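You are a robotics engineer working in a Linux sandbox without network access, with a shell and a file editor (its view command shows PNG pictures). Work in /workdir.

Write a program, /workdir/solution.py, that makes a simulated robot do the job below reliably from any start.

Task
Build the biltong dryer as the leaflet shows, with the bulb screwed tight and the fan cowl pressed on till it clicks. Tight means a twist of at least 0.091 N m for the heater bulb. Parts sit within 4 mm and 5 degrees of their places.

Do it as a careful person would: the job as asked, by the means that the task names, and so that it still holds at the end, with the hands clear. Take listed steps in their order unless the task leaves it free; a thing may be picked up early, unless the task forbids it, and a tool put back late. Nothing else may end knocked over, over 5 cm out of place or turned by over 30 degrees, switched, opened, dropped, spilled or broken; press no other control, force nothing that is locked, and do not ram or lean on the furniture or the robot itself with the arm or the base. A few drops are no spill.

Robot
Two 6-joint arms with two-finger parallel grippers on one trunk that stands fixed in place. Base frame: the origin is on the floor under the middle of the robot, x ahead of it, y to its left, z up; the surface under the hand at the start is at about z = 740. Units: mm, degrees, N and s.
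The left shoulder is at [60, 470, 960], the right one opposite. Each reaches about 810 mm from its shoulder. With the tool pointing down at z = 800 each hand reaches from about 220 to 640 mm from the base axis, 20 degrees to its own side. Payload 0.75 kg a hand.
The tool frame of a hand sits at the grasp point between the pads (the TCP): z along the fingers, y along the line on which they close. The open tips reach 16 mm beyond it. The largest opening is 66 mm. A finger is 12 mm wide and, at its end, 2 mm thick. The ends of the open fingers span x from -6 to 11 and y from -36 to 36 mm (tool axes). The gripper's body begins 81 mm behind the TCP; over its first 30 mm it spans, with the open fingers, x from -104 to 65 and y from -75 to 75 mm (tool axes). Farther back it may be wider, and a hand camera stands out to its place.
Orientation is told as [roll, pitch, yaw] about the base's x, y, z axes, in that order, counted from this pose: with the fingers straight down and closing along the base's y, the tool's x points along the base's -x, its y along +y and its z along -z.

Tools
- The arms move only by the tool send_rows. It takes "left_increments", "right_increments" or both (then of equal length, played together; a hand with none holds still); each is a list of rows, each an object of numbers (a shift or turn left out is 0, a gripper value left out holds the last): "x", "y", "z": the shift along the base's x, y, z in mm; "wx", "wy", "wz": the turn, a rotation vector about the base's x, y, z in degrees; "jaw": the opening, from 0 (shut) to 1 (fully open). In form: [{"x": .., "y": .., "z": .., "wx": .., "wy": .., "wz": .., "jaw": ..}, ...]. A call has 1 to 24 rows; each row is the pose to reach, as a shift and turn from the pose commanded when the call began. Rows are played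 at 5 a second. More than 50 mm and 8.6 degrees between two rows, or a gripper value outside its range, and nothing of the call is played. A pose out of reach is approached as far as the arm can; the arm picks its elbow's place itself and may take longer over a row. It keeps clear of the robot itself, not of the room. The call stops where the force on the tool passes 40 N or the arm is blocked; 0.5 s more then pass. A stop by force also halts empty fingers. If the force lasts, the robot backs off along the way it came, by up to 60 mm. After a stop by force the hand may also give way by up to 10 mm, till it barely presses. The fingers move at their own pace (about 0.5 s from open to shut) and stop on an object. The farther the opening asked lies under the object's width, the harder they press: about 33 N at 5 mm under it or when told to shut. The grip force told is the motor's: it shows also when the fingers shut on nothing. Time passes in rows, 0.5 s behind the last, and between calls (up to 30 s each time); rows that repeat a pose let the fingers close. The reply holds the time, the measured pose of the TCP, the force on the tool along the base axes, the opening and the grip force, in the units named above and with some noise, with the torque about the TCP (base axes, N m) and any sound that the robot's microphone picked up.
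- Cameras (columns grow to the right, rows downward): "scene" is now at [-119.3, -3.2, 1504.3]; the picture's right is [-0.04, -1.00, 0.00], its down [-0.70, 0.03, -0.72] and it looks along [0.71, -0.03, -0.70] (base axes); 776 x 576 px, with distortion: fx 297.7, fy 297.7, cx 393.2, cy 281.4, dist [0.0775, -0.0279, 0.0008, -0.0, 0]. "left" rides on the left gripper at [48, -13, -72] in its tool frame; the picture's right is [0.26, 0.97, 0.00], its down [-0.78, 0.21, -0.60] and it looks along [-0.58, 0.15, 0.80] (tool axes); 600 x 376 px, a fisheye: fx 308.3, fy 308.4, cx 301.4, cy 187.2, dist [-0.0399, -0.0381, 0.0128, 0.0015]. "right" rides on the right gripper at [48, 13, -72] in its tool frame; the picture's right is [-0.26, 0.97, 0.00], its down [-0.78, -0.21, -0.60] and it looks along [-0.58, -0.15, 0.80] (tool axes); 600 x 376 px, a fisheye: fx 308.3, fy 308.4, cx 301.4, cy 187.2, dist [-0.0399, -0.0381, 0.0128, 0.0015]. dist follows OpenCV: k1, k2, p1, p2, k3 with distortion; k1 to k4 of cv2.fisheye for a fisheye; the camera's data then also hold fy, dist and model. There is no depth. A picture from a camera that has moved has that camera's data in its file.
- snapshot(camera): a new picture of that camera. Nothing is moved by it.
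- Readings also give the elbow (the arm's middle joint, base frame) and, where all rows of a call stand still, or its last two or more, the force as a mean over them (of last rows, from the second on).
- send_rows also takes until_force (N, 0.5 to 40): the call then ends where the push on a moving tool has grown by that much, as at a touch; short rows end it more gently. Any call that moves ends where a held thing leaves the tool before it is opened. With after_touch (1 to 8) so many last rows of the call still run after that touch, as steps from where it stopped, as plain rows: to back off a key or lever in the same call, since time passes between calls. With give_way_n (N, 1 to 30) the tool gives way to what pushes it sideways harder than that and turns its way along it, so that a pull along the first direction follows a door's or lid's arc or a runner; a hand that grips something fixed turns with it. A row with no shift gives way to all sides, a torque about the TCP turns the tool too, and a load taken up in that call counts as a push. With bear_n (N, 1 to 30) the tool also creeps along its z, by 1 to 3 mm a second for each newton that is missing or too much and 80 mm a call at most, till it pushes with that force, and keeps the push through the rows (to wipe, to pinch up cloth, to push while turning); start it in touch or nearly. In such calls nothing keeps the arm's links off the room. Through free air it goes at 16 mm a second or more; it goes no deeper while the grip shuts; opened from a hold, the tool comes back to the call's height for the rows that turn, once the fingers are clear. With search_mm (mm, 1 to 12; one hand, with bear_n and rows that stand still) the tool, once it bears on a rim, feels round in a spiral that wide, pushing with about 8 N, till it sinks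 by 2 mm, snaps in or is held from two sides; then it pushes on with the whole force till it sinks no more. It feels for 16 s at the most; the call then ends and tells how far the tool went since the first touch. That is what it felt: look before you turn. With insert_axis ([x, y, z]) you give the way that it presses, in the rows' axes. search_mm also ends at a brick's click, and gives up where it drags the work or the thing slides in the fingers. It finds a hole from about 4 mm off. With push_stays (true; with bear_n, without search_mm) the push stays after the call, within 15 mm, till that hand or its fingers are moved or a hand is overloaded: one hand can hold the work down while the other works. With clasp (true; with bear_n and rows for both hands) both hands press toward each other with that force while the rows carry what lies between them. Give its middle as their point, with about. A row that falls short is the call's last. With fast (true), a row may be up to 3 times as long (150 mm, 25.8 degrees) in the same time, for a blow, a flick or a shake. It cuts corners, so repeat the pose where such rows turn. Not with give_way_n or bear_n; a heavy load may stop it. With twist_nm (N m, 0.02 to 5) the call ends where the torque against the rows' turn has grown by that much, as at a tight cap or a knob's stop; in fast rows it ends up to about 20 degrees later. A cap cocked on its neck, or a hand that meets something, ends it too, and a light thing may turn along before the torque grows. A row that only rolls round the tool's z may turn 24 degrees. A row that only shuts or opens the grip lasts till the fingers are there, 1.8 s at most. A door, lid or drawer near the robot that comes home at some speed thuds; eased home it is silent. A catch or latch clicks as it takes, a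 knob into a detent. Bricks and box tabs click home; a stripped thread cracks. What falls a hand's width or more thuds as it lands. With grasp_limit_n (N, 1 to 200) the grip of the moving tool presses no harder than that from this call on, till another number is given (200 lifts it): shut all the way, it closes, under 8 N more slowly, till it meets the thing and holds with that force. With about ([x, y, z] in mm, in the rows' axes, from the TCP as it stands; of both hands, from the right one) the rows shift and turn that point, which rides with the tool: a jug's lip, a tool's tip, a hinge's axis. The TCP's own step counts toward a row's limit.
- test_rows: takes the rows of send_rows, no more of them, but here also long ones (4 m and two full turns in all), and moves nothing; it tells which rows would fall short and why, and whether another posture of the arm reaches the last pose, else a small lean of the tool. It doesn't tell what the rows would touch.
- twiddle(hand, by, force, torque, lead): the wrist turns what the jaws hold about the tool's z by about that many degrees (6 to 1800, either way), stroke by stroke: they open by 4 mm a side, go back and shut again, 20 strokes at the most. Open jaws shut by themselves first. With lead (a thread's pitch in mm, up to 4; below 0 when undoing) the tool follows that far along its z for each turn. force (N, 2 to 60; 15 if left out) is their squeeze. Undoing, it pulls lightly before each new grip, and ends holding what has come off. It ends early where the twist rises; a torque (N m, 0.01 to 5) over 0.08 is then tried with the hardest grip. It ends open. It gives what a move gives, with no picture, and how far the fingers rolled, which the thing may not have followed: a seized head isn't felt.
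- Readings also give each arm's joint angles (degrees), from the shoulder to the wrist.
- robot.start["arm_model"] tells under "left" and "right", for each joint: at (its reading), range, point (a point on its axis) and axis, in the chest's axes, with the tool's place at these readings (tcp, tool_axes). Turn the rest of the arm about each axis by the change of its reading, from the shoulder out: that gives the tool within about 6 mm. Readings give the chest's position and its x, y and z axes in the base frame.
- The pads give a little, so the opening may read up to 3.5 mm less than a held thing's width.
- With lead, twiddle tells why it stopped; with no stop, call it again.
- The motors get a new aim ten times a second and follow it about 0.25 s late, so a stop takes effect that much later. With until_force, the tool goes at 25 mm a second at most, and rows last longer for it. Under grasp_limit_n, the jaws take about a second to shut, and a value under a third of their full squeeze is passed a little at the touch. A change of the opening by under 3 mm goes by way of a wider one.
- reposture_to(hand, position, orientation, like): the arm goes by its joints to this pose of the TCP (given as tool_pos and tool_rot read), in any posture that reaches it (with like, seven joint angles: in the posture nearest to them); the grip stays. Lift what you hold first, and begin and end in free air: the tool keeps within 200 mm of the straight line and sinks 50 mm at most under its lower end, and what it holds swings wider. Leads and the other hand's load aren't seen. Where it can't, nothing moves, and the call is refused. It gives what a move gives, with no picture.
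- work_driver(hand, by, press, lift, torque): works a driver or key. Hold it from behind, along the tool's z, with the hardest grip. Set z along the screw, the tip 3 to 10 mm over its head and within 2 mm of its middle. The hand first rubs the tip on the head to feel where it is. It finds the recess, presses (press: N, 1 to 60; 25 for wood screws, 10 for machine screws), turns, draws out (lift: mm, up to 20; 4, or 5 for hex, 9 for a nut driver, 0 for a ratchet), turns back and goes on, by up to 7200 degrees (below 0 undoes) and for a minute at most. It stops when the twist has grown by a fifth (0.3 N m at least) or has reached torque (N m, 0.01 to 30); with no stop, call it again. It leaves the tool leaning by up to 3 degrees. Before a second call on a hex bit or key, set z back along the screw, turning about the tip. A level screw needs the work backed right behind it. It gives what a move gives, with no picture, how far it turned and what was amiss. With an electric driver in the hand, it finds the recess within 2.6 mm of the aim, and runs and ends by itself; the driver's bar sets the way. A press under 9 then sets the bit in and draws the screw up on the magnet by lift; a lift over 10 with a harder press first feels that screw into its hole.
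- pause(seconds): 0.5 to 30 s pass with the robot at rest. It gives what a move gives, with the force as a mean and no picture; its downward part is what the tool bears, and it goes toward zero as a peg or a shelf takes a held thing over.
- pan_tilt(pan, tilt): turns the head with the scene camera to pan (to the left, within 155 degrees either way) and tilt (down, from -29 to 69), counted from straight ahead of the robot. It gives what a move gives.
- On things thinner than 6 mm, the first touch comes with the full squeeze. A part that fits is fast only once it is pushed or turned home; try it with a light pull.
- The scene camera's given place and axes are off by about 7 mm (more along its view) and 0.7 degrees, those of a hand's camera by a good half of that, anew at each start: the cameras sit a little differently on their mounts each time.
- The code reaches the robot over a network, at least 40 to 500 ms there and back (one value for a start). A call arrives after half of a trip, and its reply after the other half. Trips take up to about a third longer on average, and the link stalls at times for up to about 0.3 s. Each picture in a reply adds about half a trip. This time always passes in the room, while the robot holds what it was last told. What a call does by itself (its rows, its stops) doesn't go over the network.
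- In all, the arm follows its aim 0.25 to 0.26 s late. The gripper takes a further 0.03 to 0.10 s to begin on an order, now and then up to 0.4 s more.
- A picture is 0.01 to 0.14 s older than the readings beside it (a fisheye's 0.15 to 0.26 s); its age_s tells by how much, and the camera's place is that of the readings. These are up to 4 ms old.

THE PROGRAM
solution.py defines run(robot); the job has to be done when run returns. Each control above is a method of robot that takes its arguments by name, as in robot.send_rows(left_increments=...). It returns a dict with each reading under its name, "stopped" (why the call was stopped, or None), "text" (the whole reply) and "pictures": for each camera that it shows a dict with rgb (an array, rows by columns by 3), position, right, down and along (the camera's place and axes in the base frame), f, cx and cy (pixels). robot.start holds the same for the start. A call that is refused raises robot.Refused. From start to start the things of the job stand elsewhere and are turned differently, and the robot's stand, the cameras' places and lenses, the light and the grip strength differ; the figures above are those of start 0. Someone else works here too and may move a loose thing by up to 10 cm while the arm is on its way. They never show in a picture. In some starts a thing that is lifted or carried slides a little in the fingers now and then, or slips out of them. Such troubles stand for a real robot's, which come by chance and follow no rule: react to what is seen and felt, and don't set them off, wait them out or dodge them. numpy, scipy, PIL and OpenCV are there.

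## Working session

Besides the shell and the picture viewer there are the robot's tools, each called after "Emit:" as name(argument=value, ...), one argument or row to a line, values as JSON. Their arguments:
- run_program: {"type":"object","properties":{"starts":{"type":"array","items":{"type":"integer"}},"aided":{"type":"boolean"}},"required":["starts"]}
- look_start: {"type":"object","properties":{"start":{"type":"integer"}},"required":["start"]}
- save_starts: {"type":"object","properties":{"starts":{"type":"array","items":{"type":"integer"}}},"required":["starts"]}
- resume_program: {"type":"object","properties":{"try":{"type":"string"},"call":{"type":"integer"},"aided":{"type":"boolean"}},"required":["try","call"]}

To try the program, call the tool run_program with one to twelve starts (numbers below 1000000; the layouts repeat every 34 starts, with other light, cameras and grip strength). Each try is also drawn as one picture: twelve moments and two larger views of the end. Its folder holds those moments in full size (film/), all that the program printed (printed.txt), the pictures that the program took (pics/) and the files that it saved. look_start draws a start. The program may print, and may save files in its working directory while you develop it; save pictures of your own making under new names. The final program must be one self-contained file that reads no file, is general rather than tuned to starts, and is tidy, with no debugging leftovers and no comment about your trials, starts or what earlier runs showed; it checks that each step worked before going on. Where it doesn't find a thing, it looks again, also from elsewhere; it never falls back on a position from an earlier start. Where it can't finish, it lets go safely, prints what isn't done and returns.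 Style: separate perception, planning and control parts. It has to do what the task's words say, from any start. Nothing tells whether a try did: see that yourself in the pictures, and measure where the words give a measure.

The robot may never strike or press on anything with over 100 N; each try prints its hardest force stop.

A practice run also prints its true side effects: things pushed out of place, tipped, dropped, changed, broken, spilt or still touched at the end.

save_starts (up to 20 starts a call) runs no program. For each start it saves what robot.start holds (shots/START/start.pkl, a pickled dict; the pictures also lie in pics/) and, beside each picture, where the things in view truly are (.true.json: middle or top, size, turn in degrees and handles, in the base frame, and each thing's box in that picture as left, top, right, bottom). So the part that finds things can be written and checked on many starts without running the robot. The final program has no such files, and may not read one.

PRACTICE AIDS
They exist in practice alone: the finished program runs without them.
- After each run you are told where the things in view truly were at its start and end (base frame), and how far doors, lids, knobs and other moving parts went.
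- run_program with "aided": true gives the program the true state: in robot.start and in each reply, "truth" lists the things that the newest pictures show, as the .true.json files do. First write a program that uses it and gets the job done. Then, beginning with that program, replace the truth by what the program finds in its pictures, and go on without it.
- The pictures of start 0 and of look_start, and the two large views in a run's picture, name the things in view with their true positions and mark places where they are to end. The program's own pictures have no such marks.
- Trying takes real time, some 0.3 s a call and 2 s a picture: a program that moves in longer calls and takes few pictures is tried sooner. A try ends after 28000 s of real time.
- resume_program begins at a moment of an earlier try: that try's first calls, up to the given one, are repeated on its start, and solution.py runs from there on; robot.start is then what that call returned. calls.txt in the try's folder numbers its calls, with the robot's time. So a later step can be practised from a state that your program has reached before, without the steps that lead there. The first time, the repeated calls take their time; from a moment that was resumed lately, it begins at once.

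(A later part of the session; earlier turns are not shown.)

```bash
cd /workdir; d=$(ls -d runs/* | tail -1); echo $d; cat $d/log.txt | grep -v -e ^right_ -e ^chest -e ^head| cut -c1-400
```

```text
runs/015_start7
RELAY [590. 320. 740.]
TAKE bulb [432.5   8.7 766.5] yaw 1.0 lean 0.9 [0.77 0.98] left cost 0.1266820254038171 tilt 10.000000000000012
#34 send l 15 cpu2.6 t98.4 [448.7, 202.4, 984.3] F [-12.9, 8.8, -2.0] gap 66.0   
#35 send l 15 cpu0.0 t102.3 [425.6, 20.9, 840.7] F [11.6, -13.2, -0.6] gap 66.0   
#36 snapshot cpu0.0 {'camera': 'left'}
  measure bulb q 0.97 n 125 [-0.27 -0.58  0.   -0.   -0.   -0.  ] sd [0.05 0.06 0.1  0.05 0.05 0.01]
#37 send l 12 cpu0.1 t106.0 [428.0, 9.8, 791.0] F [-0.8, 0.9, -1.7] gap 39.2   
  settle from [-0.93  3.34 -2.55  0.5   0.25 -0.17]
#38 send l 3 cpu0.0 t107.5 [427.0, 11.7, 790.0] F [2.8, -3.7, -1.7] gap 39.2   
#39 send l 3 cpu0.0 t109.0 [427.2, 11.6, 789.3] F [-2.0, 2.9, -0.9] gap 39.2   
#40 send l 3 cpu0.0 t110.4 [426.5, 12.4, 789.3] F [-5.6, 7.7, -0.3] gap 39.2   
  settled [ 0.47  0.65 -0.82 -0.13 -0.15  0.02]
#41 send l 3 cpu0.0 t112.0 [428.3, 10.7, 792.2] F [-11.4, 12.7, 0.5] gap 24.0   
  hold vs plan [-3.32  0.62  3.3  -0.21 -0.23 -0.01]
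#42 send l 10 cpu0.0 t114.8 [429.8, 9.1, 831.9] F [-10.4, 11.2, -3.2] gap 24.0   
#43 snapshot cpu0.0 {'camera': 'left'}
  measure bulb q 0.77 n 147 [ 1.48  0.25 -1.43  0.29  1.78 -0.08] sd [0.22 0.09 0.24 0.49 0.83 0.86]
#44 send l 23 cpu0.3 t121.0 [515.4, 195.6, 925.6] F [2.8, -2.0, 6.0] gap 24.0   
#45 send l 23 cpu0.0 t126.4 [581.0, 318.4, 823.1] F [-6.1, 3.0, -3.1] gap 24.0   
#46 snapshot cpu0.0 {'camera': 'left'}
  measure bulb q 0.81 n 149 [ 1.66  0.08 -1.85 -0.1   1.37 -0.4 ] sd [0.25 0.1  0.27 0.51 0.87 0.84]
#47 send l 9 cpu0.1 t129.5 [581.9, 316.4, 790.5] F [7.8, -3.3, -4.0] gap 24.0   
  settle from [ 0.4   0.55  3.39 -0.1  -0.33  0.26]
#48 send l 3 cpu0.0 t130.9 [581.7, 317.0, 793.5] F [3.3, -0.4, -2.1] gap 24.0   
#49 send l 3 cpu0.0 t132.4 [583.6, 316.2, 795.5] F [-2.3, 0.6, -1.5] gap 24.0   
#50 send l 3 cpu0.0 t133.9 [583.8, 316.3, 795.0] F [14.1, -5.0, -0.5] gap 24.0   
#51 send l 3 cpu0.0 t135.5 [582.3, 316.4, 794.9] F [-11.5, 4.5, -2.8] gap 24.0   
#52 send l 3 cpu0.0 t136.9 [582.4, 316.8, 794.3] F [-4.4, 2.5, -1.1] gap 24.0   
#53 send l 3 cpu0.0 t138.3 [582.7, 316.4, 794.4] F [-5.8, 2.3, -2.5] gap 24.0   
#54 send l 3 cpu0.0 t139.8 [581.6, 316.5, 793.8] F [-9.9, 3.2, -3.1] gap 24.0   
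#55 send l 3 cpu0.0 t141.2 [584.4, 316.6, 794.7] F [5.4, -1.5, -1.0] gap 24.0   
  settled [-2.77  0.72 -0.91  0.17  0.51  0.39]
#56 send l 7 cpu0.0 t143.4 [582.3, 317.4, 786.1] F [3.1, -0.5, -2.9] gap 24.0   
  down [-0.36 -0.15  2.73  0.03  0.18 -0.09]
#57 send l 3 cpu0.0 t145.1 [582.4, 317.4, 786.4] F [3.1, -0.9, -3.2] gap 33.0   
#58 send l 12 cpu0.0 t148.3 [576.9, 308.7, 837.0] F [14.9, -5.6, -0.7] gap 33.0   
#59 send l 3 cpu0.0 t149.9 [576.8, 309.2, 836.6] F [7.0, -2.6, -2.5] gap 66.0   
#60 snapshot cpu0.0 {'camera': 'left'}
  measure bulb q 0.97 n 124 [ 0.99 -2.81 -0.09  0.01  0.01  0.  ] sd [0.06 0.07 0.1  0.05 0.05 0.01]
TAKE bulb [591.9 322.3 766.8] yaw 120.0 lean 0.0 [0.77 0.98] left cost 0.018791683101635693 tilt 0.0
#61 send l 9 cpu0.4 t153.3 [587.3, 314.6, 841.3] F [-1.8, 1.5, -1.6] gap 66.0   
#62 snapshot cpu0.0 {'camera': 'left'}
  measure bulb q 0.97 n 130 [ 0.54 -0.4  -0.11  0.01  0.01  0.  ] sd [0.07 0.08 0.1  0.05 0.05 0.01]
#63 send l 12 cpu0.1 t157.0 [588.2, 317.3, 789.1] F [-13.6, 4.1, -1.5] gap 39.8   
  settle from [-2.54 -0.79 -1.34 -0.14  0.02  0.15]
#64 send l 3 cpu0.0 t158.4 [588.2, 315.6, 791.5] F [-2.7, 0.9, -1.1] gap 39.8   
#65 send l 3 cpu0.0 t159.9 [586.8, 316.3, 788.8] F [3.4, -0.6, -1.2] gap 39.8   
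#66 send l 3 cpu0.0 t161.3 [587.0, 316.2, 788.9] F [3.4, -0.5, -0.4] gap 39.8   
#67 send l 3 cpu0.0 t162.7 [586.9, 316.3, 789.1] F [8.0, -2.6, -1.4] gap 39.8   
#68 send l 3 cpu0.0 t164.1 [587.2, 316.3, 789.5] F [-3.4, 0.7, -0.5] gap 39.8   
#69 send l 3 cpu0.0 t165.5 [587.1, 316.4, 789.6] F [2.1, -0.9, -1.2] gap 39.8   
#70 send l 3 cpu0.0 t166.9 [587.4, 316.3, 789.8] F [2.6, -0.3, -1.0] gap 39.8   
#71 send l 3 cpu0.0 t168.3 [587.2, 316.2, 789.7] F [-1.0, 0.9, -1.4] gap 39.8   
  settled [-1.53  0.26 -1.88 -0.06 -0.24  0.04]
#72 send l 3 cpu0.0 t169.9 [587.3, 316.0, 789.9] F [0.0, 0.9, -0.6] gap 23.7   
  hold vs plan [-0.39 -1.62  2.08 -0.14  0.07 -0.04]
#73 send l 10 cpu0.0 t172.8 [588.6, 315.0, 826.3] F [15.6, -3.4, -0.1] gap 23.7   
#74 snapshot cpu0.0 {'camera': 'left'}
  measure bulb q 0.73 n 139 [-0.56 -0.29  0.58 -1.37 -1.7   0.09] sd [0.2  0.09 0.31 0.55 1.1  0.9 ]
#75 send l 22 cpu0.2 t178.6 [531.5, 220.8, 911.8] F [25.6, -11.3, 0.3] gap 23.7   
#76 send l 22 cpu0.0 t183.8 [468.6, 155.6, 866.0] F [-8.3, 6.1, -3.6] gap 23.7   
#77 snapshot cpu0.0 {'camera': 'left'}
  measure bulb q 0.64 n 128 [-0.98 -0.01  1.29 -0.13 -0.73 -0.1 ] sd [0.21 0.09 0.29 0.64 1.22 0.93]
  measure base q 0.91 n 112 [-0.5   0.64  0.06  0.01  0.   -0.13] sd [0.14 0.07 0.09 0.05 0.05 0.12]
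#78 send l 8 cpu0.1 t186.8 [468.7, 156.0, 843.9] F [-1.6, 0.7, -2.5] gap 23.7   
  settle from [ 0.72  0.57  0.16  0.04 -0.01  0.28]
#79 send l 3 cpu0.0 t188.2 [469.6, 155.7, 844.5] F [1.8, -2.4, -0.6] gap 23.7   
#80 send l 3 cpu0.0 t189.6 [470.1, 156.2, 845.1] F [-9.2, 6.8, -3.7] gap 23.7   
#81 send l 3 cpu0.0 t191.0 [470.5, 155.9, 845.6] F [-10.7, 8.5, -2.3] gap 23.7   
#82 send l 3 cpu0.0 t192.4 [469.0, 156.8, 842.6] F [-4.5, 3.6, -5.1] gap 23.7   
#83 send l 3 cpu0.0 t193.8 [471.4, 154.8, 846.5] F [11.7, -7.5, 1.0] gap 23.7   
#84 send l 3 cpu0.0 t195.3 [469.6, 156.0, 844.9] F [-8.8, 6.2, -3.0] gap 23.7   
#85 send l 3 cpu0.0 t196.7 [470.3, 155.2, 845.4] F [-8.4, 6.8, -3.3] gap 23.7   
#86 send l 3 cpu0.0 t198.1 [469.2, 156.1, 844.4] F [4.2, -3.9, -2.2] gap 23.7   
  settled [ 0.1   0.51 -0.37  0.06  0.12 -0.12]
#87 send l 11 cpu0.0 t201.1 [469.6, 155.9, 830.0] F [-10.5, 7.0, 3.6] gap 23.7   
  down [ 0.08 -1.02 -0.04 -0.3  -0.17 -0.05]
#88 snapshot cpu0.0 {'camera': 'left'}
  measure bulb q 0.58 n 109 [-0.79 -0.1   1.21 -0.5  -0.95 -0.15] sd [0.26 0.11 0.32 0.75 1.39 0.95]
CHECKPOINT 88 
#89 send r 14 cpu0.2 t205.4 [458.2, -157.3, 966.1] F [-12.8, -9.2, -2.7] gap 65.8   
#90 send r 13 cpu0.0 t208.8 [406.8, 45.6, 862.4] F [3.3, 4.8, -1.7] gap 65.8   
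#91 snapshot cpu0.0 {'camera': 'right'}
CHECKPOINT 91 
#92 twid l 0 cpu0.1 t246.5 [468.5, 148.6, 826.6] F [0.5, 3.2, -0.4] gap 24.1 {'by': 360, 'force': 15, 'torque': 0.12, 'lead': 2.8} the arm has no room for the strokes ['fingers rolled: 283.0', 'strokes: 5', 'stopped: the arm has no room for the strokes']
, -0.6]
fingers rolled: 283.0
strokes: 5
stopped: the arm has no room for the strokes [ 2.52 -6.35 -3.04  0.29 -1.45 56.48]
#93 snapshot cpu0.0 {'camera': 'right'}
#94 twid l 0 cpu0.0 t272.6 [468.5, 147.1, 826.4] F [2.0, 0.8, 1.1] gap 24.1 {'by': 360, 'force': 15, 'torque': 0.12, 'lead': 2.8} the arm has no room for the strokes ['fingers rolled: 3.0', 'strokes: 3', 'stopped: the arm has no room for the strokes']
.4, -0.9]
fingers rolled: 3.0
strokes: 3
stopped: the arm has no room for the strokes [ 3.1  -7.73 -2.99  0.36 -2.23 55.85]
#95 snapshot cpu0.0 {'camera': 'right'}
#96 twid l 0 cpu0.0 t299.4 [468.3, 146.7, 826.7] F [-8.8, 6.6, 0.8] gap 24.1 {'by': 360, 'force': 15, 'torque': 0.12, 'lead': 2.8} the arm has no room for the strokes ['fingers rolled: 3.0', 'strokes: 3', 'stopped: the arm has no room for the strokes']
0.6, 0.2, -0.4]
fingers rolled: 3.0
strokes: 3
stopped: the arm has no room for the strokes [ 2.82 -7.49 -2.91 -0.14 -1.54 74.9 ]
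#97 snapshot cpu0.0 {'camera': 'right'}
```

```bash
cd /workdir; ls; wc -l src/* tools/*; ls runs
```

```text
pics
runs
shots
solution.py
src
start0
tools
view
    214 src/1_geometry.py
    158 src/2_kit.py
    315 src/3_vision.py
    174 src/4_finding.py
    294 src/5_planning.py
    112 src/6_control.py
     77 src/7_job.py
      0 tools/__pycache__
     24 tools/basic.py
      5 tools/build.py
     67 tools/dev.py
    115 tools/efit.py
     69 tools/exp.py
     19 tools/fake.py
      2 tools/head.py
    116 tools/kin.py
     80 tools/meas.py
     29 tools/meas0.py
      8 tools/mo.py
     11 tools/mont.py
     44 tools/old_kit.py
     15 tools/replay.py
      7 tools/truth.py
   1955 total
003_start0
004_start25
005_start0
005_start6
005_start7
006_start0
007_start14
007_start19
007_start6
007_start7
008_start0
008_start6
008_start7
009_start0
009_start2
009_start6
009_start7
010_start0
011_start0
012_start0
013_start0
014_start0
015_start7wc: tools/__pycache__: Is a directory
```

```bash
cd /workdir; cat src/1_geometry.py src/2_kit.py
```

```text
"""Builds the biltong dryer with two soft arms and three cameras.

The file has six parts: geometry, the kit, perception, planning, control and the job.
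Lengths are in mm and angles in degrees; a pose is a 4 x 4 matrix in the robot's base frame.
"""
import itertools

import cv2
import numpy as np
from numpy.linalg import inv, norm
from scipy.optimize import least_squares
from scipy.sparse.csgraph import dijkstra
from scipy.spatial import ConvexHull
from scipy.spatial.transform import Rotation

# ======================================================================================
# Geometry
# ======================================================================================

X, Y, Z = range(3)
HANDS = ("left", "right")
SIDE = {"left": 1, "right": -1}
SHOULDER = {hand: np.array([60.0, 470.0 * SIDE[hand], 960.0]) for hand in HANDS}
UPPER_ARM, FOREARM, HAND_LENGTH, ELBOW_KINK = 305.86, 300.0, 199.76, 11.23
JOINT_LOW = np.array([-175.0, -104.0, 2.0, -175.0, -105.0, -175.0])
JOINT_HIGH = np.array([175.0, 70.0, 178.0, 175.0, 126.0, 175.0])
FINGERS_DOWN = np.diag([-1.0, 1.0, -1.0, 1.0])
TABLE_Z = 740.0


def move(x=0.0, y=0.0, z=0.0):
    """A pure shift; arrays give a stack of poses."""
    position = np.stack(np.broadcast_arrays(x, y, z), -1)
    pose = np.tile(np.eye(4), position.shape[:-1] + (1, 1))
    pose[..., :3, 3] = position
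    return pose


def turn(axis, degrees):
    """A pure turn about X, Y or Z; an array gives a stack of poses."""
    angle = np.radians(degrees)
    pose = np.tile(np.eye(4), np.shape(angle) + (1, 1))
    i, j = (axis + 1) % 3, (axis + 2) % 3
    pose[..., i, i] = pose[..., j, j] = np.cos(angle)
    pose[..., j, i] = np.sin(angle)
    pose[..., i, j] = -np.sin(angle)
    return pose


def from_twist(twist):
    """The pose for a shift and a rotation vector."""
    pose = move(*twist[:3])
    pose[:3, :3] = cv2.Rodrigues(np.radians(twist[3:]))[0]
    return pose


def to_twist(pose):
    return np.r_[pose[:3, 3], Rotation.from_matrix(pose[:3, :3]).as_rotvec(degrees=True)]


def difference(goal, start):
    """The shift and the turn, both in base axes, that lead from one pose to another."""
    return np.r_[goal[:3, 3] - start[:3, 3], to_twist(goal @ inv(start))[3:]]


def displaced(pose, twist):
    """The inverse of difference: the pose shifted, and turned about its own origin."""
    return move(*pose[:3, 3]) @ from_twist(np.asarray(twist, float)) @ move(*-pose[:3, 3]) @ pose


def apply(pose, points):
    """Points (n x 3) carried by a pose or by each of a stack of poses."""
    return points @ np.swapaxes(pose[..., :3, :3], -1, -2) + pose[..., None, :3, 3]


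def unit(vectors):
    return vectors / np.maximum(norm(vectors, axis=-1, keepdims=True), 1e-12)


def bearing(vector):
    return np.degrees(np.arctan2(vector[..., 1], vector[..., 0]))


def wrap(degrees, period=360.0):
    return (degrees + period / 2) % period - period / 2


def lean(pose):
    """The angle between a pose's z axis and the vertical."""
    return np.degrees(np.arccos(np.clip(np.abs(pose[..., 2, 2]), 0, 1)))


def grid(*axes):
    """Every combination of the given values, one to a row."""
    return np.stack(np.meshgrid(*axes, indexing="ij"), -1).reshape(-1, len(axes)).astype(float)


def link_poses(hand, joints):
    """Frames of the waist, upper arm, elbow, forearm, wrist and tool."""
    q = np.moveaxis(joints, -1, 0)
    sign = -SIDE[hand]
    waist = move(*SHOULDER[hand]) @ turn(Z, sign * q[0])
    upper = waist @ turn(Y, q[1] + ELBOW_KINK)
    elbow = upper @ move(z=UPPER_ARM) @ turn(Y, q[2] - ELBOW_KINK)
    fore = elbow @ turn(Z, sign * q[3])
    wrist = fore @ move(z=FOREARM) @ turn(Y, q[4])
    return waist, upper, elbow, fore, wrist, wrist @ turn(Z, sign * q[5]) @ move(z=HAND_LENGTH)


def tool_pose(hand, joints):
    return link_poses(hand, joints)[-1]


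def joints_for(hand, pose):
    """Elbow-up joint angles for a tool pose or a stack of them; NaN where out of reach."""
    wrist = pose[..., :3, 3] - pose[..., :3, 2] * HAND_LENGTH - SHOULDER[hand]
    cosine = (np.sum(wrist ** 2, -1) - UPPER_ARM ** 2 - FOREARM ** 2) / (2 * UPPER_ARM * FOREARM)
    bend = np.arccos(np.where(np.abs(cosine) <= 1, cosine, np.nan))
    pitch = np.arctan2(norm(wrist[..., :2], axis=-1), wrist[..., 2])
    pitch = pitch - np.arctan2(FOREARM * np.sin(bend), UPPER_ARM + FOREARM * cosine)
    waist, pitch, bend = bearing(wrist), np.degrees(pitch), np.degrees(bend)
    rest = turn(Y, -pitch - bend) @ turn(Z, -waist) @ pose
    roll = np.degrees(np.arctan2(rest[..., 1, 2], rest[..., 0, 2]))
    nod = np.degrees(np.arccos(np.clip(rest[..., 2, 2], -1, 1)))
    spin = np.degrees(np.arctan2(rest[..., 2, 1], -rest[..., 2, 0]))
    sign = -SIDE[hand]
    return np.stack([sign * waist, pitch - ELBOW_KINK, bend + ELBOW_KINK, sign * roll, nod, sign * spin], -1)


def screws(pose):
    """How points move, as a twist about the base's origin, for a unit step along and about each axis."""
    axes = pose[:3, :3]
    spin = np.radians(axes)
    return np.block([[axes, np.cross(pose[:3, 3], spin.T).T], [np.zeros((3, 3)), spin]])


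def joint_screws(hand, joints):
    """The same for a step of one degree in each joint."""
    sign = -SIDE[hand]
    axes = ((5, sign), (4, 1), (4, 1), (5, sign), (4, 1), (5, sign))
    return np.stack([way * screws(pose)[:, axis] for pose, (axis, way) in zip(link_poses(hand, joints), axes)], 1)


def jacobian(hand, joints, point):
    """The shift of a point on the tool and the tool's turn, for a step of one degree in each joint."""
    twists = joint_screws(hand, joints)
    return np.vstack([twists[:3] + np.cross(twists[3:].T, point).T, np.degrees(twists[3:])])


class Solid:
    """A convex piece of one colour. Marks are only seen; they are too thin to be in the way."""

    def __init__(self, colour, corners, rounded=False):
        self.colour, self.corners = colour, np.asarray(corners, float)
        hull = ConvexHull(self.corners)
        self.planes, face = np.unique(hull.equations.round(4) + 0.0, axis=0, return_inverse=True)
        joins = [(np.delete(hull.simplices[i], k), (face[i], face[j]))
                 for i, others in enumerate(hull.neighbors) for k, j in enumerate(others) if face[i] < face[j]]
        self.edges = self.corners[[ends for ends, _ in joins]]
        self.edge_faces = np.array([faces for _, faces in joins])
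        low, high = self.corners.min(0), self.corners.max(0)
        self.middle, self.half = (low + high) / 2, (high - low) / 2
        self.rounding = self.half[0] if rounded else 0.0
        self.sloping = not rounded and np.abs(self.planes[:, :3]).max(1).min() < 0.99
        self.is_mark = self.half.min() < 0.2

    def outline(self, eye):
        """The edges that bound the solid as seen from the eye."""
        facing = (self.planes[:, :3] @ eye + self.planes[:, 3] > 0)[self.edge_faces]
        return self.edges[facing[:, 0] != facing[:, 1]]

    def depth(self, eye, rays):
        """How far each ray goes before it enters; infinite where it misses."""
        closing = self.planes[:, :3] @ rays.T + 1e-12
        reach = -(self.planes[:, :3] @ eye + self.planes[:, 3])[:, None] / closing
        enter = np.where(closing < 0, reach, 0).max(0)
        leave = np.where(closing > 0, reach, np.inf).min(0)
        return np.where((enter > 0) & (enter < leave), enter, np.inf)

    def distance(self, points):
        """Signed distance to the solid; beyond a sloping edge it comes out a little short."""
        over = np.abs(points - self.middle) - self.half
        x, y, z = over[..., 0] + self.rounding, over[..., 1] + self.rounding, over[..., 2]
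        flat = np.hypot(np.maximum(x, 0), np.maximum(y, 0)) + np.minimum(np.maximum(x, y), 0) - self.rounding
        gap = np.hypot(np.maximum(flat, 0), np.maximum(z, 0)) + np.minimum(np.maximum(flat, z), 0)
        return np.maximum(gap, (points @ self.planes[:, :3].T + self.planes[:, 3]).max(-1)) if self.sloping else gap

    def beads(self, largest):
        """Balls (x, y, z, radius) that fill the solid."""
        radius = min(self.half.min(), largest)
        spacing = max(radius, 14.0)
        points = grid(*[np.linspace(radius - half, half - radius, 1 + int(np.ceil(2 * (half - radius) / spacing - 0.1)))
                        for half in self.half])
        if self.rounding:
            points[:, :2] = unit(points[:, :2]) * np.abs(points[:, :2]).max(1, keepdims=True)
        return np.c_[points + self.middle, np.full(len(points), radius)]


def box(colour, length, width, bottom, top, x=0.0, y=0.0):
    return Solid(colour, grid([x - length / 2, x + length / 2], [y - width / 2, y + width / 2], [bottom, top]))


def circle(radius, z, count=24):
    angle = np.arange(count) * 2 * np.pi / count
    return np.c_[radius * np.cos(angle), radius * np.sin(angle), np.full(count, z)]


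def lathe(colour, *profile, x=0.0, y=0.0):
    """A round solid through the given (radius, height) pairs."""
    return Solid(colour, np.vstack([circle(radius, z) for radius, z in profile]) + [x, y, 0], rounded=True)


def drum(colour, radius, bottom, top, x=0.0, y=0.0):
    return lathe(colour, (radius, bottom), (radius, top), x=x, y=y)


# ======================================================================================
# The kit, and the robot's own shape
# ======================================================================================

# Colours. DARK and BRIGHT go by lightness alone, METAL mirrors whatever is near, and the
# outline of an UNSEEN solid isn't looked for.
GREEN, WOOD, BROWN, RED, WHITE, BLACK, BLUE, DARK, BRIGHT, METAL, UNSEEN = range(11)
WIDEST_GAP = 66.2


class Kind:
    """The shape of a thing, with its origin in the middle of its foot.

    period: the turn about z after which it looks the same; 0 if it is round.
    probes: (colour, weight, points) that tell it from other things in a picture.
    holds: (kind, pose) of the parts that come standing in it.
    """

    def __init__(self, name, period, solids, probes=(), holds=(), beads=None, mass=0.03):
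        self.name, self.period, self.solids, self.probes, self.holds = name, period, solids, probes, holds
        self.mass = mass
        self.bulk = [solid for solid in solids if not solid.is_mark]
        corners = np.vstack([solid.corners for solid in solids])
        self.bounds = Solid(UNSEEN, grid(*zip(corners.min(0), corners.max(0))), rounded=not period)
        self.radius = norm(self.bounds.half)
        self.height = corners[:, 2].max()
        self.beads = np.vstack([solid.beads(8.0) for solid in self.bulk]) if beads is None else beads


class Thing:
    def __init__(self, kind, pose):
        self.kind, self.pose = kind, pose

    @property
    def middle(self):
        return apply(self.pose, self.kind.bounds.middle)[0]


def mark(colour, length, width, z, x=0.0, y=0.0):
    return box(colour, length, width, z - 0.05, z + 0.05, x, y)


def round_mark(colour, radius, z):
    return drum(colour, radius, z - 0.05, z + 0.05)


def walls(colour, length, width, thickness, bottom, top):
    return [wall for s in (-0.5, 0.5) for wall in (
        box(colour, length, thickness, bottom, top, y=s * (width - thickness)),
        box(colour, thickness, width, bottom, top, x=s * (length - thickness)))]


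def patch(length, width, z, count=5):
    return grid(np.linspace(-length, length, count) / 2, np.linspace(-width, width, count) / 2, [z])


def border(length, width, z, count=7):
    points = patch(length, width, z, count)
    return points[np.isclose(np.abs(points[:, :2]) * 2, [length, width]).any(1)]


def finger_beads():
    heights = np.array([16, 12, 8, 3, -3, -10, -19, -30, -44, -60])
    front, back, inner, outer = (np.interp(-heights, [-17, 20, 45, 70], sizes) for sizes in (
        (-2, -15, -24, -30), (9.5, 18, 29, 32), (0, 1, 6, 8), (2, 18, 27, 28)))
    return np.array([(x, (i + o) / 2, z, (o - i) / 2) for z, f, b, i, o in zip(heights, front, back, inner, outer)
                     for x in np.linspace(f + (o - i) / 2, b - (o - i) / 2, 3)])


DECK, HOLDER_TOP, LID_DECK, COLLAR_TOP, NOTCH_FLOOR = 30.3, 47.3, 16.0, 28.3, 154.0
SOCKETS = grid([-90, 90], [-55, 55], [DECK])

BASE = Kind("base", 180,
            [box(WOOD, 229.6, 159.6, 0, DECK), drum(WHITE, 22.3, DECK, 39.4), drum(WHITE, 16.3, 39.4, HOLDER_TOP),
             round_mark(DARK, 7.5, HOLDER_TOP)] + [mark(DARK, 20.9, 20.9, z, x, y) for x, y, z in SOCKETS],
            [(WOOD, 0.5, border(214, 144, 30)), (WOOD, -0.4, border(250, 180, 30)), (DARK, 0.3, SOCKETS),
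             (DARK, -0.3, border(214, 144, 30)), (WHITE, 0.2, circle(14, 42, 8))], mass=0.0)
LID = Kind("lid", 180,
           [box(WOOD, 226, 156, 0, LID_DECK), box(UNSEEN, 49.8, 49.8, LID_DECK, COLLAR_TOP)]
           + walls(BRIGHT, 49.8, 49.8, 3.9, COLLAR_TOP - 0.05, COLLAR_TOP + 0.05),
           [(WOOD, 0.8, border(210, 140, 16)), (WOOD, -0.5, border(244, 174, 16)),
            (DARK, 0.2, patch(24, 24, 28, 3)), (DARK, -0.3, border(180, 110, 16, 3))], mass=0.36)
BULB = Kind("bulb", 0,
            [drum(UNSEEN, 7, 0, 18), lathe(WHITE, (7.7, 18), (12.8, 27.4), (12.8, 46.4), (6, 53.7))],
            [(WHITE, 1.0, circle(7, 37, 8)), (WHITE, -1.0, circle(23, 37))])
DISH = Kind("dish", 180, walls(WHITE, 45.4, 74.4, 3, 0, 17.6) + [box(WHITE, 44, 73, 0, 3)],
            [(WHITE, 1.0, patch(38, 68, 17)), (WHITE, -1.0, border(58, 88, 17))])
SHIELD = Kind("shield", 0,
              [drum(UNSEEN, 27, 0, 61), lathe(WHITE, (27.2, 60.8), (27.2, 61), (10, 65.5))],
              [(WHITE, 1.0, np.vstack([circle(21, 61, 16), circle(10, 61, 8)])), (WHITE, -1.0, circle(34, 61))])
POST = Kind("post", 90,
            [box(UNSEEN, 20, 20, 0, 190), mark(BRIGHT, 10.2, 10.2, 190)]
            + [mark(BRIGHT, 7.4, 7.4, 190, x, y) for x, y in grid([-6.25, 6.25], [-6.25, 6.25])],
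            [(BRIGHT, 1.0, patch(12, 12, 190, 3)), (BRIGHT, -1.0, border(32, 32, 190, 5))], mass=0.1)
MESH = Kind("mesh panel", 180, [box(WOOD, 97.7, 4, 0, 165.2), box(BLACK, 66, 4.1, 27.3, 137.6)])
PANE = Kind("notched pane", 180,
            [box(BLUE, 168, 4, 0, NOTCH_FLOOR)]
            + [box(BLUE, size, 4, NOTCH_FLOOR, 165.2, x) for x, size in ((-70, 28), (-25, 38), (25, 38), (70, 28))])
ROD = Kind("rod", 180, [Solid(WOOD, np.vstack([circle(4.75, -60.5, 16), circle(4.75, 60.5, 16)])[:, ::-1] + [0, 0, 5])],
           [(WOOD, 1.0, grid(np.linspace(-56, 56, 17), [0], [8])),
            (WOOD, -1.0, grid(np.linspace(-56, 56, 9), [-12, 12], [8])), (WOOD, -0.2, grid([-76, -68, 68, 76], [0], [8]))])
FAN = Kind("fan", 90, [box(BLACK, 38.6, 38.6, 0, 24.3), round_mark(WHITE, 7.3, 24.3)],
           [(BLACK, 0.7, border(31, 31, 24, 5)), (BLACK, -0.7, border(56, 56, 24)), (WHITE, 0.3, patch(4, 4, 24, 2))])
COWL = Kind("cowl", 90, [box(RED, 58, 58, 0, 31.5)], [(RED, 1.0, patch(48, 48, 30)), (RED, -1.0, border(72, 72, 30))])

STAND = Kind("post stand", 180, [box(BROWN, 239.7, 78.6, 0, 32.2)],
             [(BROWN, 0.6, patch(224, 64, 32, 7)), (BROWN, -0.5, border(260, 100, 32)),
              (BRIGHT, 0.5, grid([-90, -30, 30, 90], [-3, 3], [200])),
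              (BRIGHT, -0.5, grid([-110, -60, 0, 60, 110], [-20, 0, 20], [200]))],
             [(POST, move(x, 0, 10)) for x in (-90, -30, 30, 90)])
RACK = Kind("panel rack", 360, [box(BROWN, 140, 160, 0, 12.5)] + [box(UNSEEN, 15, 156, 12.5, 48, x) for x in (-29, 29)],
            [(WOOD, 0.25, grid(np.linspace(-42, 42, 5), [-60, -20], [168])),
             (WOOD, 0.25, grid([-41, 41], [-60], [60, 120])), (WOOD, -0.3, grid([-20, 0, 20], [-60], [60, 120])),
             (BLUE, 0.25, grid([-70, -25, 25, 70], [20, 60], [168])),
             (BROWN, 0.25, grid([-62, -50, 50, 62], [-74], [12])), (BROWN, -0.25, grid([-80, -40, 0, 40, 80], [-100], [12]))],
            [(kind, move(0, y, 13.5)) for kind, y in ((MESH, -60), (MESH, -20), (PANE, 20), (PANE, 60))])
TRAY = Kind("tray", 360,
            [box(BROWN, 163.6, 111.2, 0, 8.3), drum(BROWN, 13, 8.3, 21, 62), drum(DARK, 7.5, 20.95, 21.05, 62)]
            + [box(BROWN, 12, 104, 8.3, 20, x) for x in (-73, 17)],
            [(BROWN, 0.9, patch(150, 98, 8, 7)), (BROWN, -0.9, border(180, 128, 8)),
             (DARK, 0.3, grid([62], [0], [21])), (DARK, -0.3, grid([-40], [-20, 20], [8]))])
LEAFLET = Kind("leaflet", 360,
               [Solid(WHITE, [(x, y + t, z) for x in (-210, 210) for y, z in ((0, 2), (141, 263)) for t in (0, 3)]),
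                Solid(UNSEEN, [(x, y, z) for x in (-209, 209) for y, z in ((4, 0), (190, 0), (144, 260))])],
               [(WHITE, 0.5, grid(np.linspace(-203, 203, 12), [5], [11])),
                (WHITE, 0.5, grid(np.linspace(-203, 203, 12), [137], [256])),
                (WHITE, -0.5, np.vstack([grid(np.linspace(-220, 220, 8), [-18], [11]), grid([-220, 220], [5], [11])])),
                (WHITE, -0.5, np.vstack([grid(np.linspace(-220, 220, 8), [175], [256]), grid([-222, 222], [137], [256])]))])

PLATFORM = Thing(Kind("platform", 360, [box(UNSEEN, 580, 1210, 700, 835, -112)]), np.eye(4))
FINGER = Kind("finger", 360,
              [Solid(BLACK, [(-1.1, 0, 16.9), (8.9, 0, 16.9), (-0.1, 1.9, 16.9), (8.9, 1.9, 16.9),
                             (-23.26, 6.12, -45), (-20.3, 18, -45), (16.3, 4, -20), (16.3, 17.9, -20)]),
               Solid(UNSEEN, np.vstack([grid([-10, 17], [5, 19], [-21]), grid([-18, 29], [7, 26], [-44]),
                                        grid([-30, 30], [9, 27], [-75])]))], beads=finger_beads())


def arm_piece(name, solids):
    return Kind(name, 360, solids, beads=np.vstack([solid.beads(40.0) * [1, 1, 1, 1.2] for solid in solids]))


PALM = arm_piece("palm", [box(UNSEEN, 80, 156, -105, -75), box(UNSEEN, 34, 56, -100, -68, 48),
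                          box(UNSEEN, 90, 62, -138, -95, -85), box(UNSEEN, 70, 70, -235, -105)])
LOWER_LINK = arm_piece("forearm", [box(UNSEEN, 66, 66, -30, FOREARM)])
UPPER_LINK = arm_piece("upper arm", [box(UNSEEN, 80, 80, 0, UPPER_ARM + 20, -15)])


def hand_pieces(tool, gap):
    """Both fingers and the palm, as things."""
    mirror = np.diag([1.0, -1.0, 1.0, 1.0])
    return [Thing(FINGER, tool @ move(y=gap / 2)), Thing(FINGER, tool @ mirror @ move(y=gap / 2)), Thing(PALM, tool)]


def arm_pieces(hand, joints, gap):
    _, upper, _, fore, _, tool = link_poses(hand, joints)
    return hand_pieces(tool, gap) + [Thing(LOWER_LINK, fore), Thing(UPPER_LINK, upper)]
```

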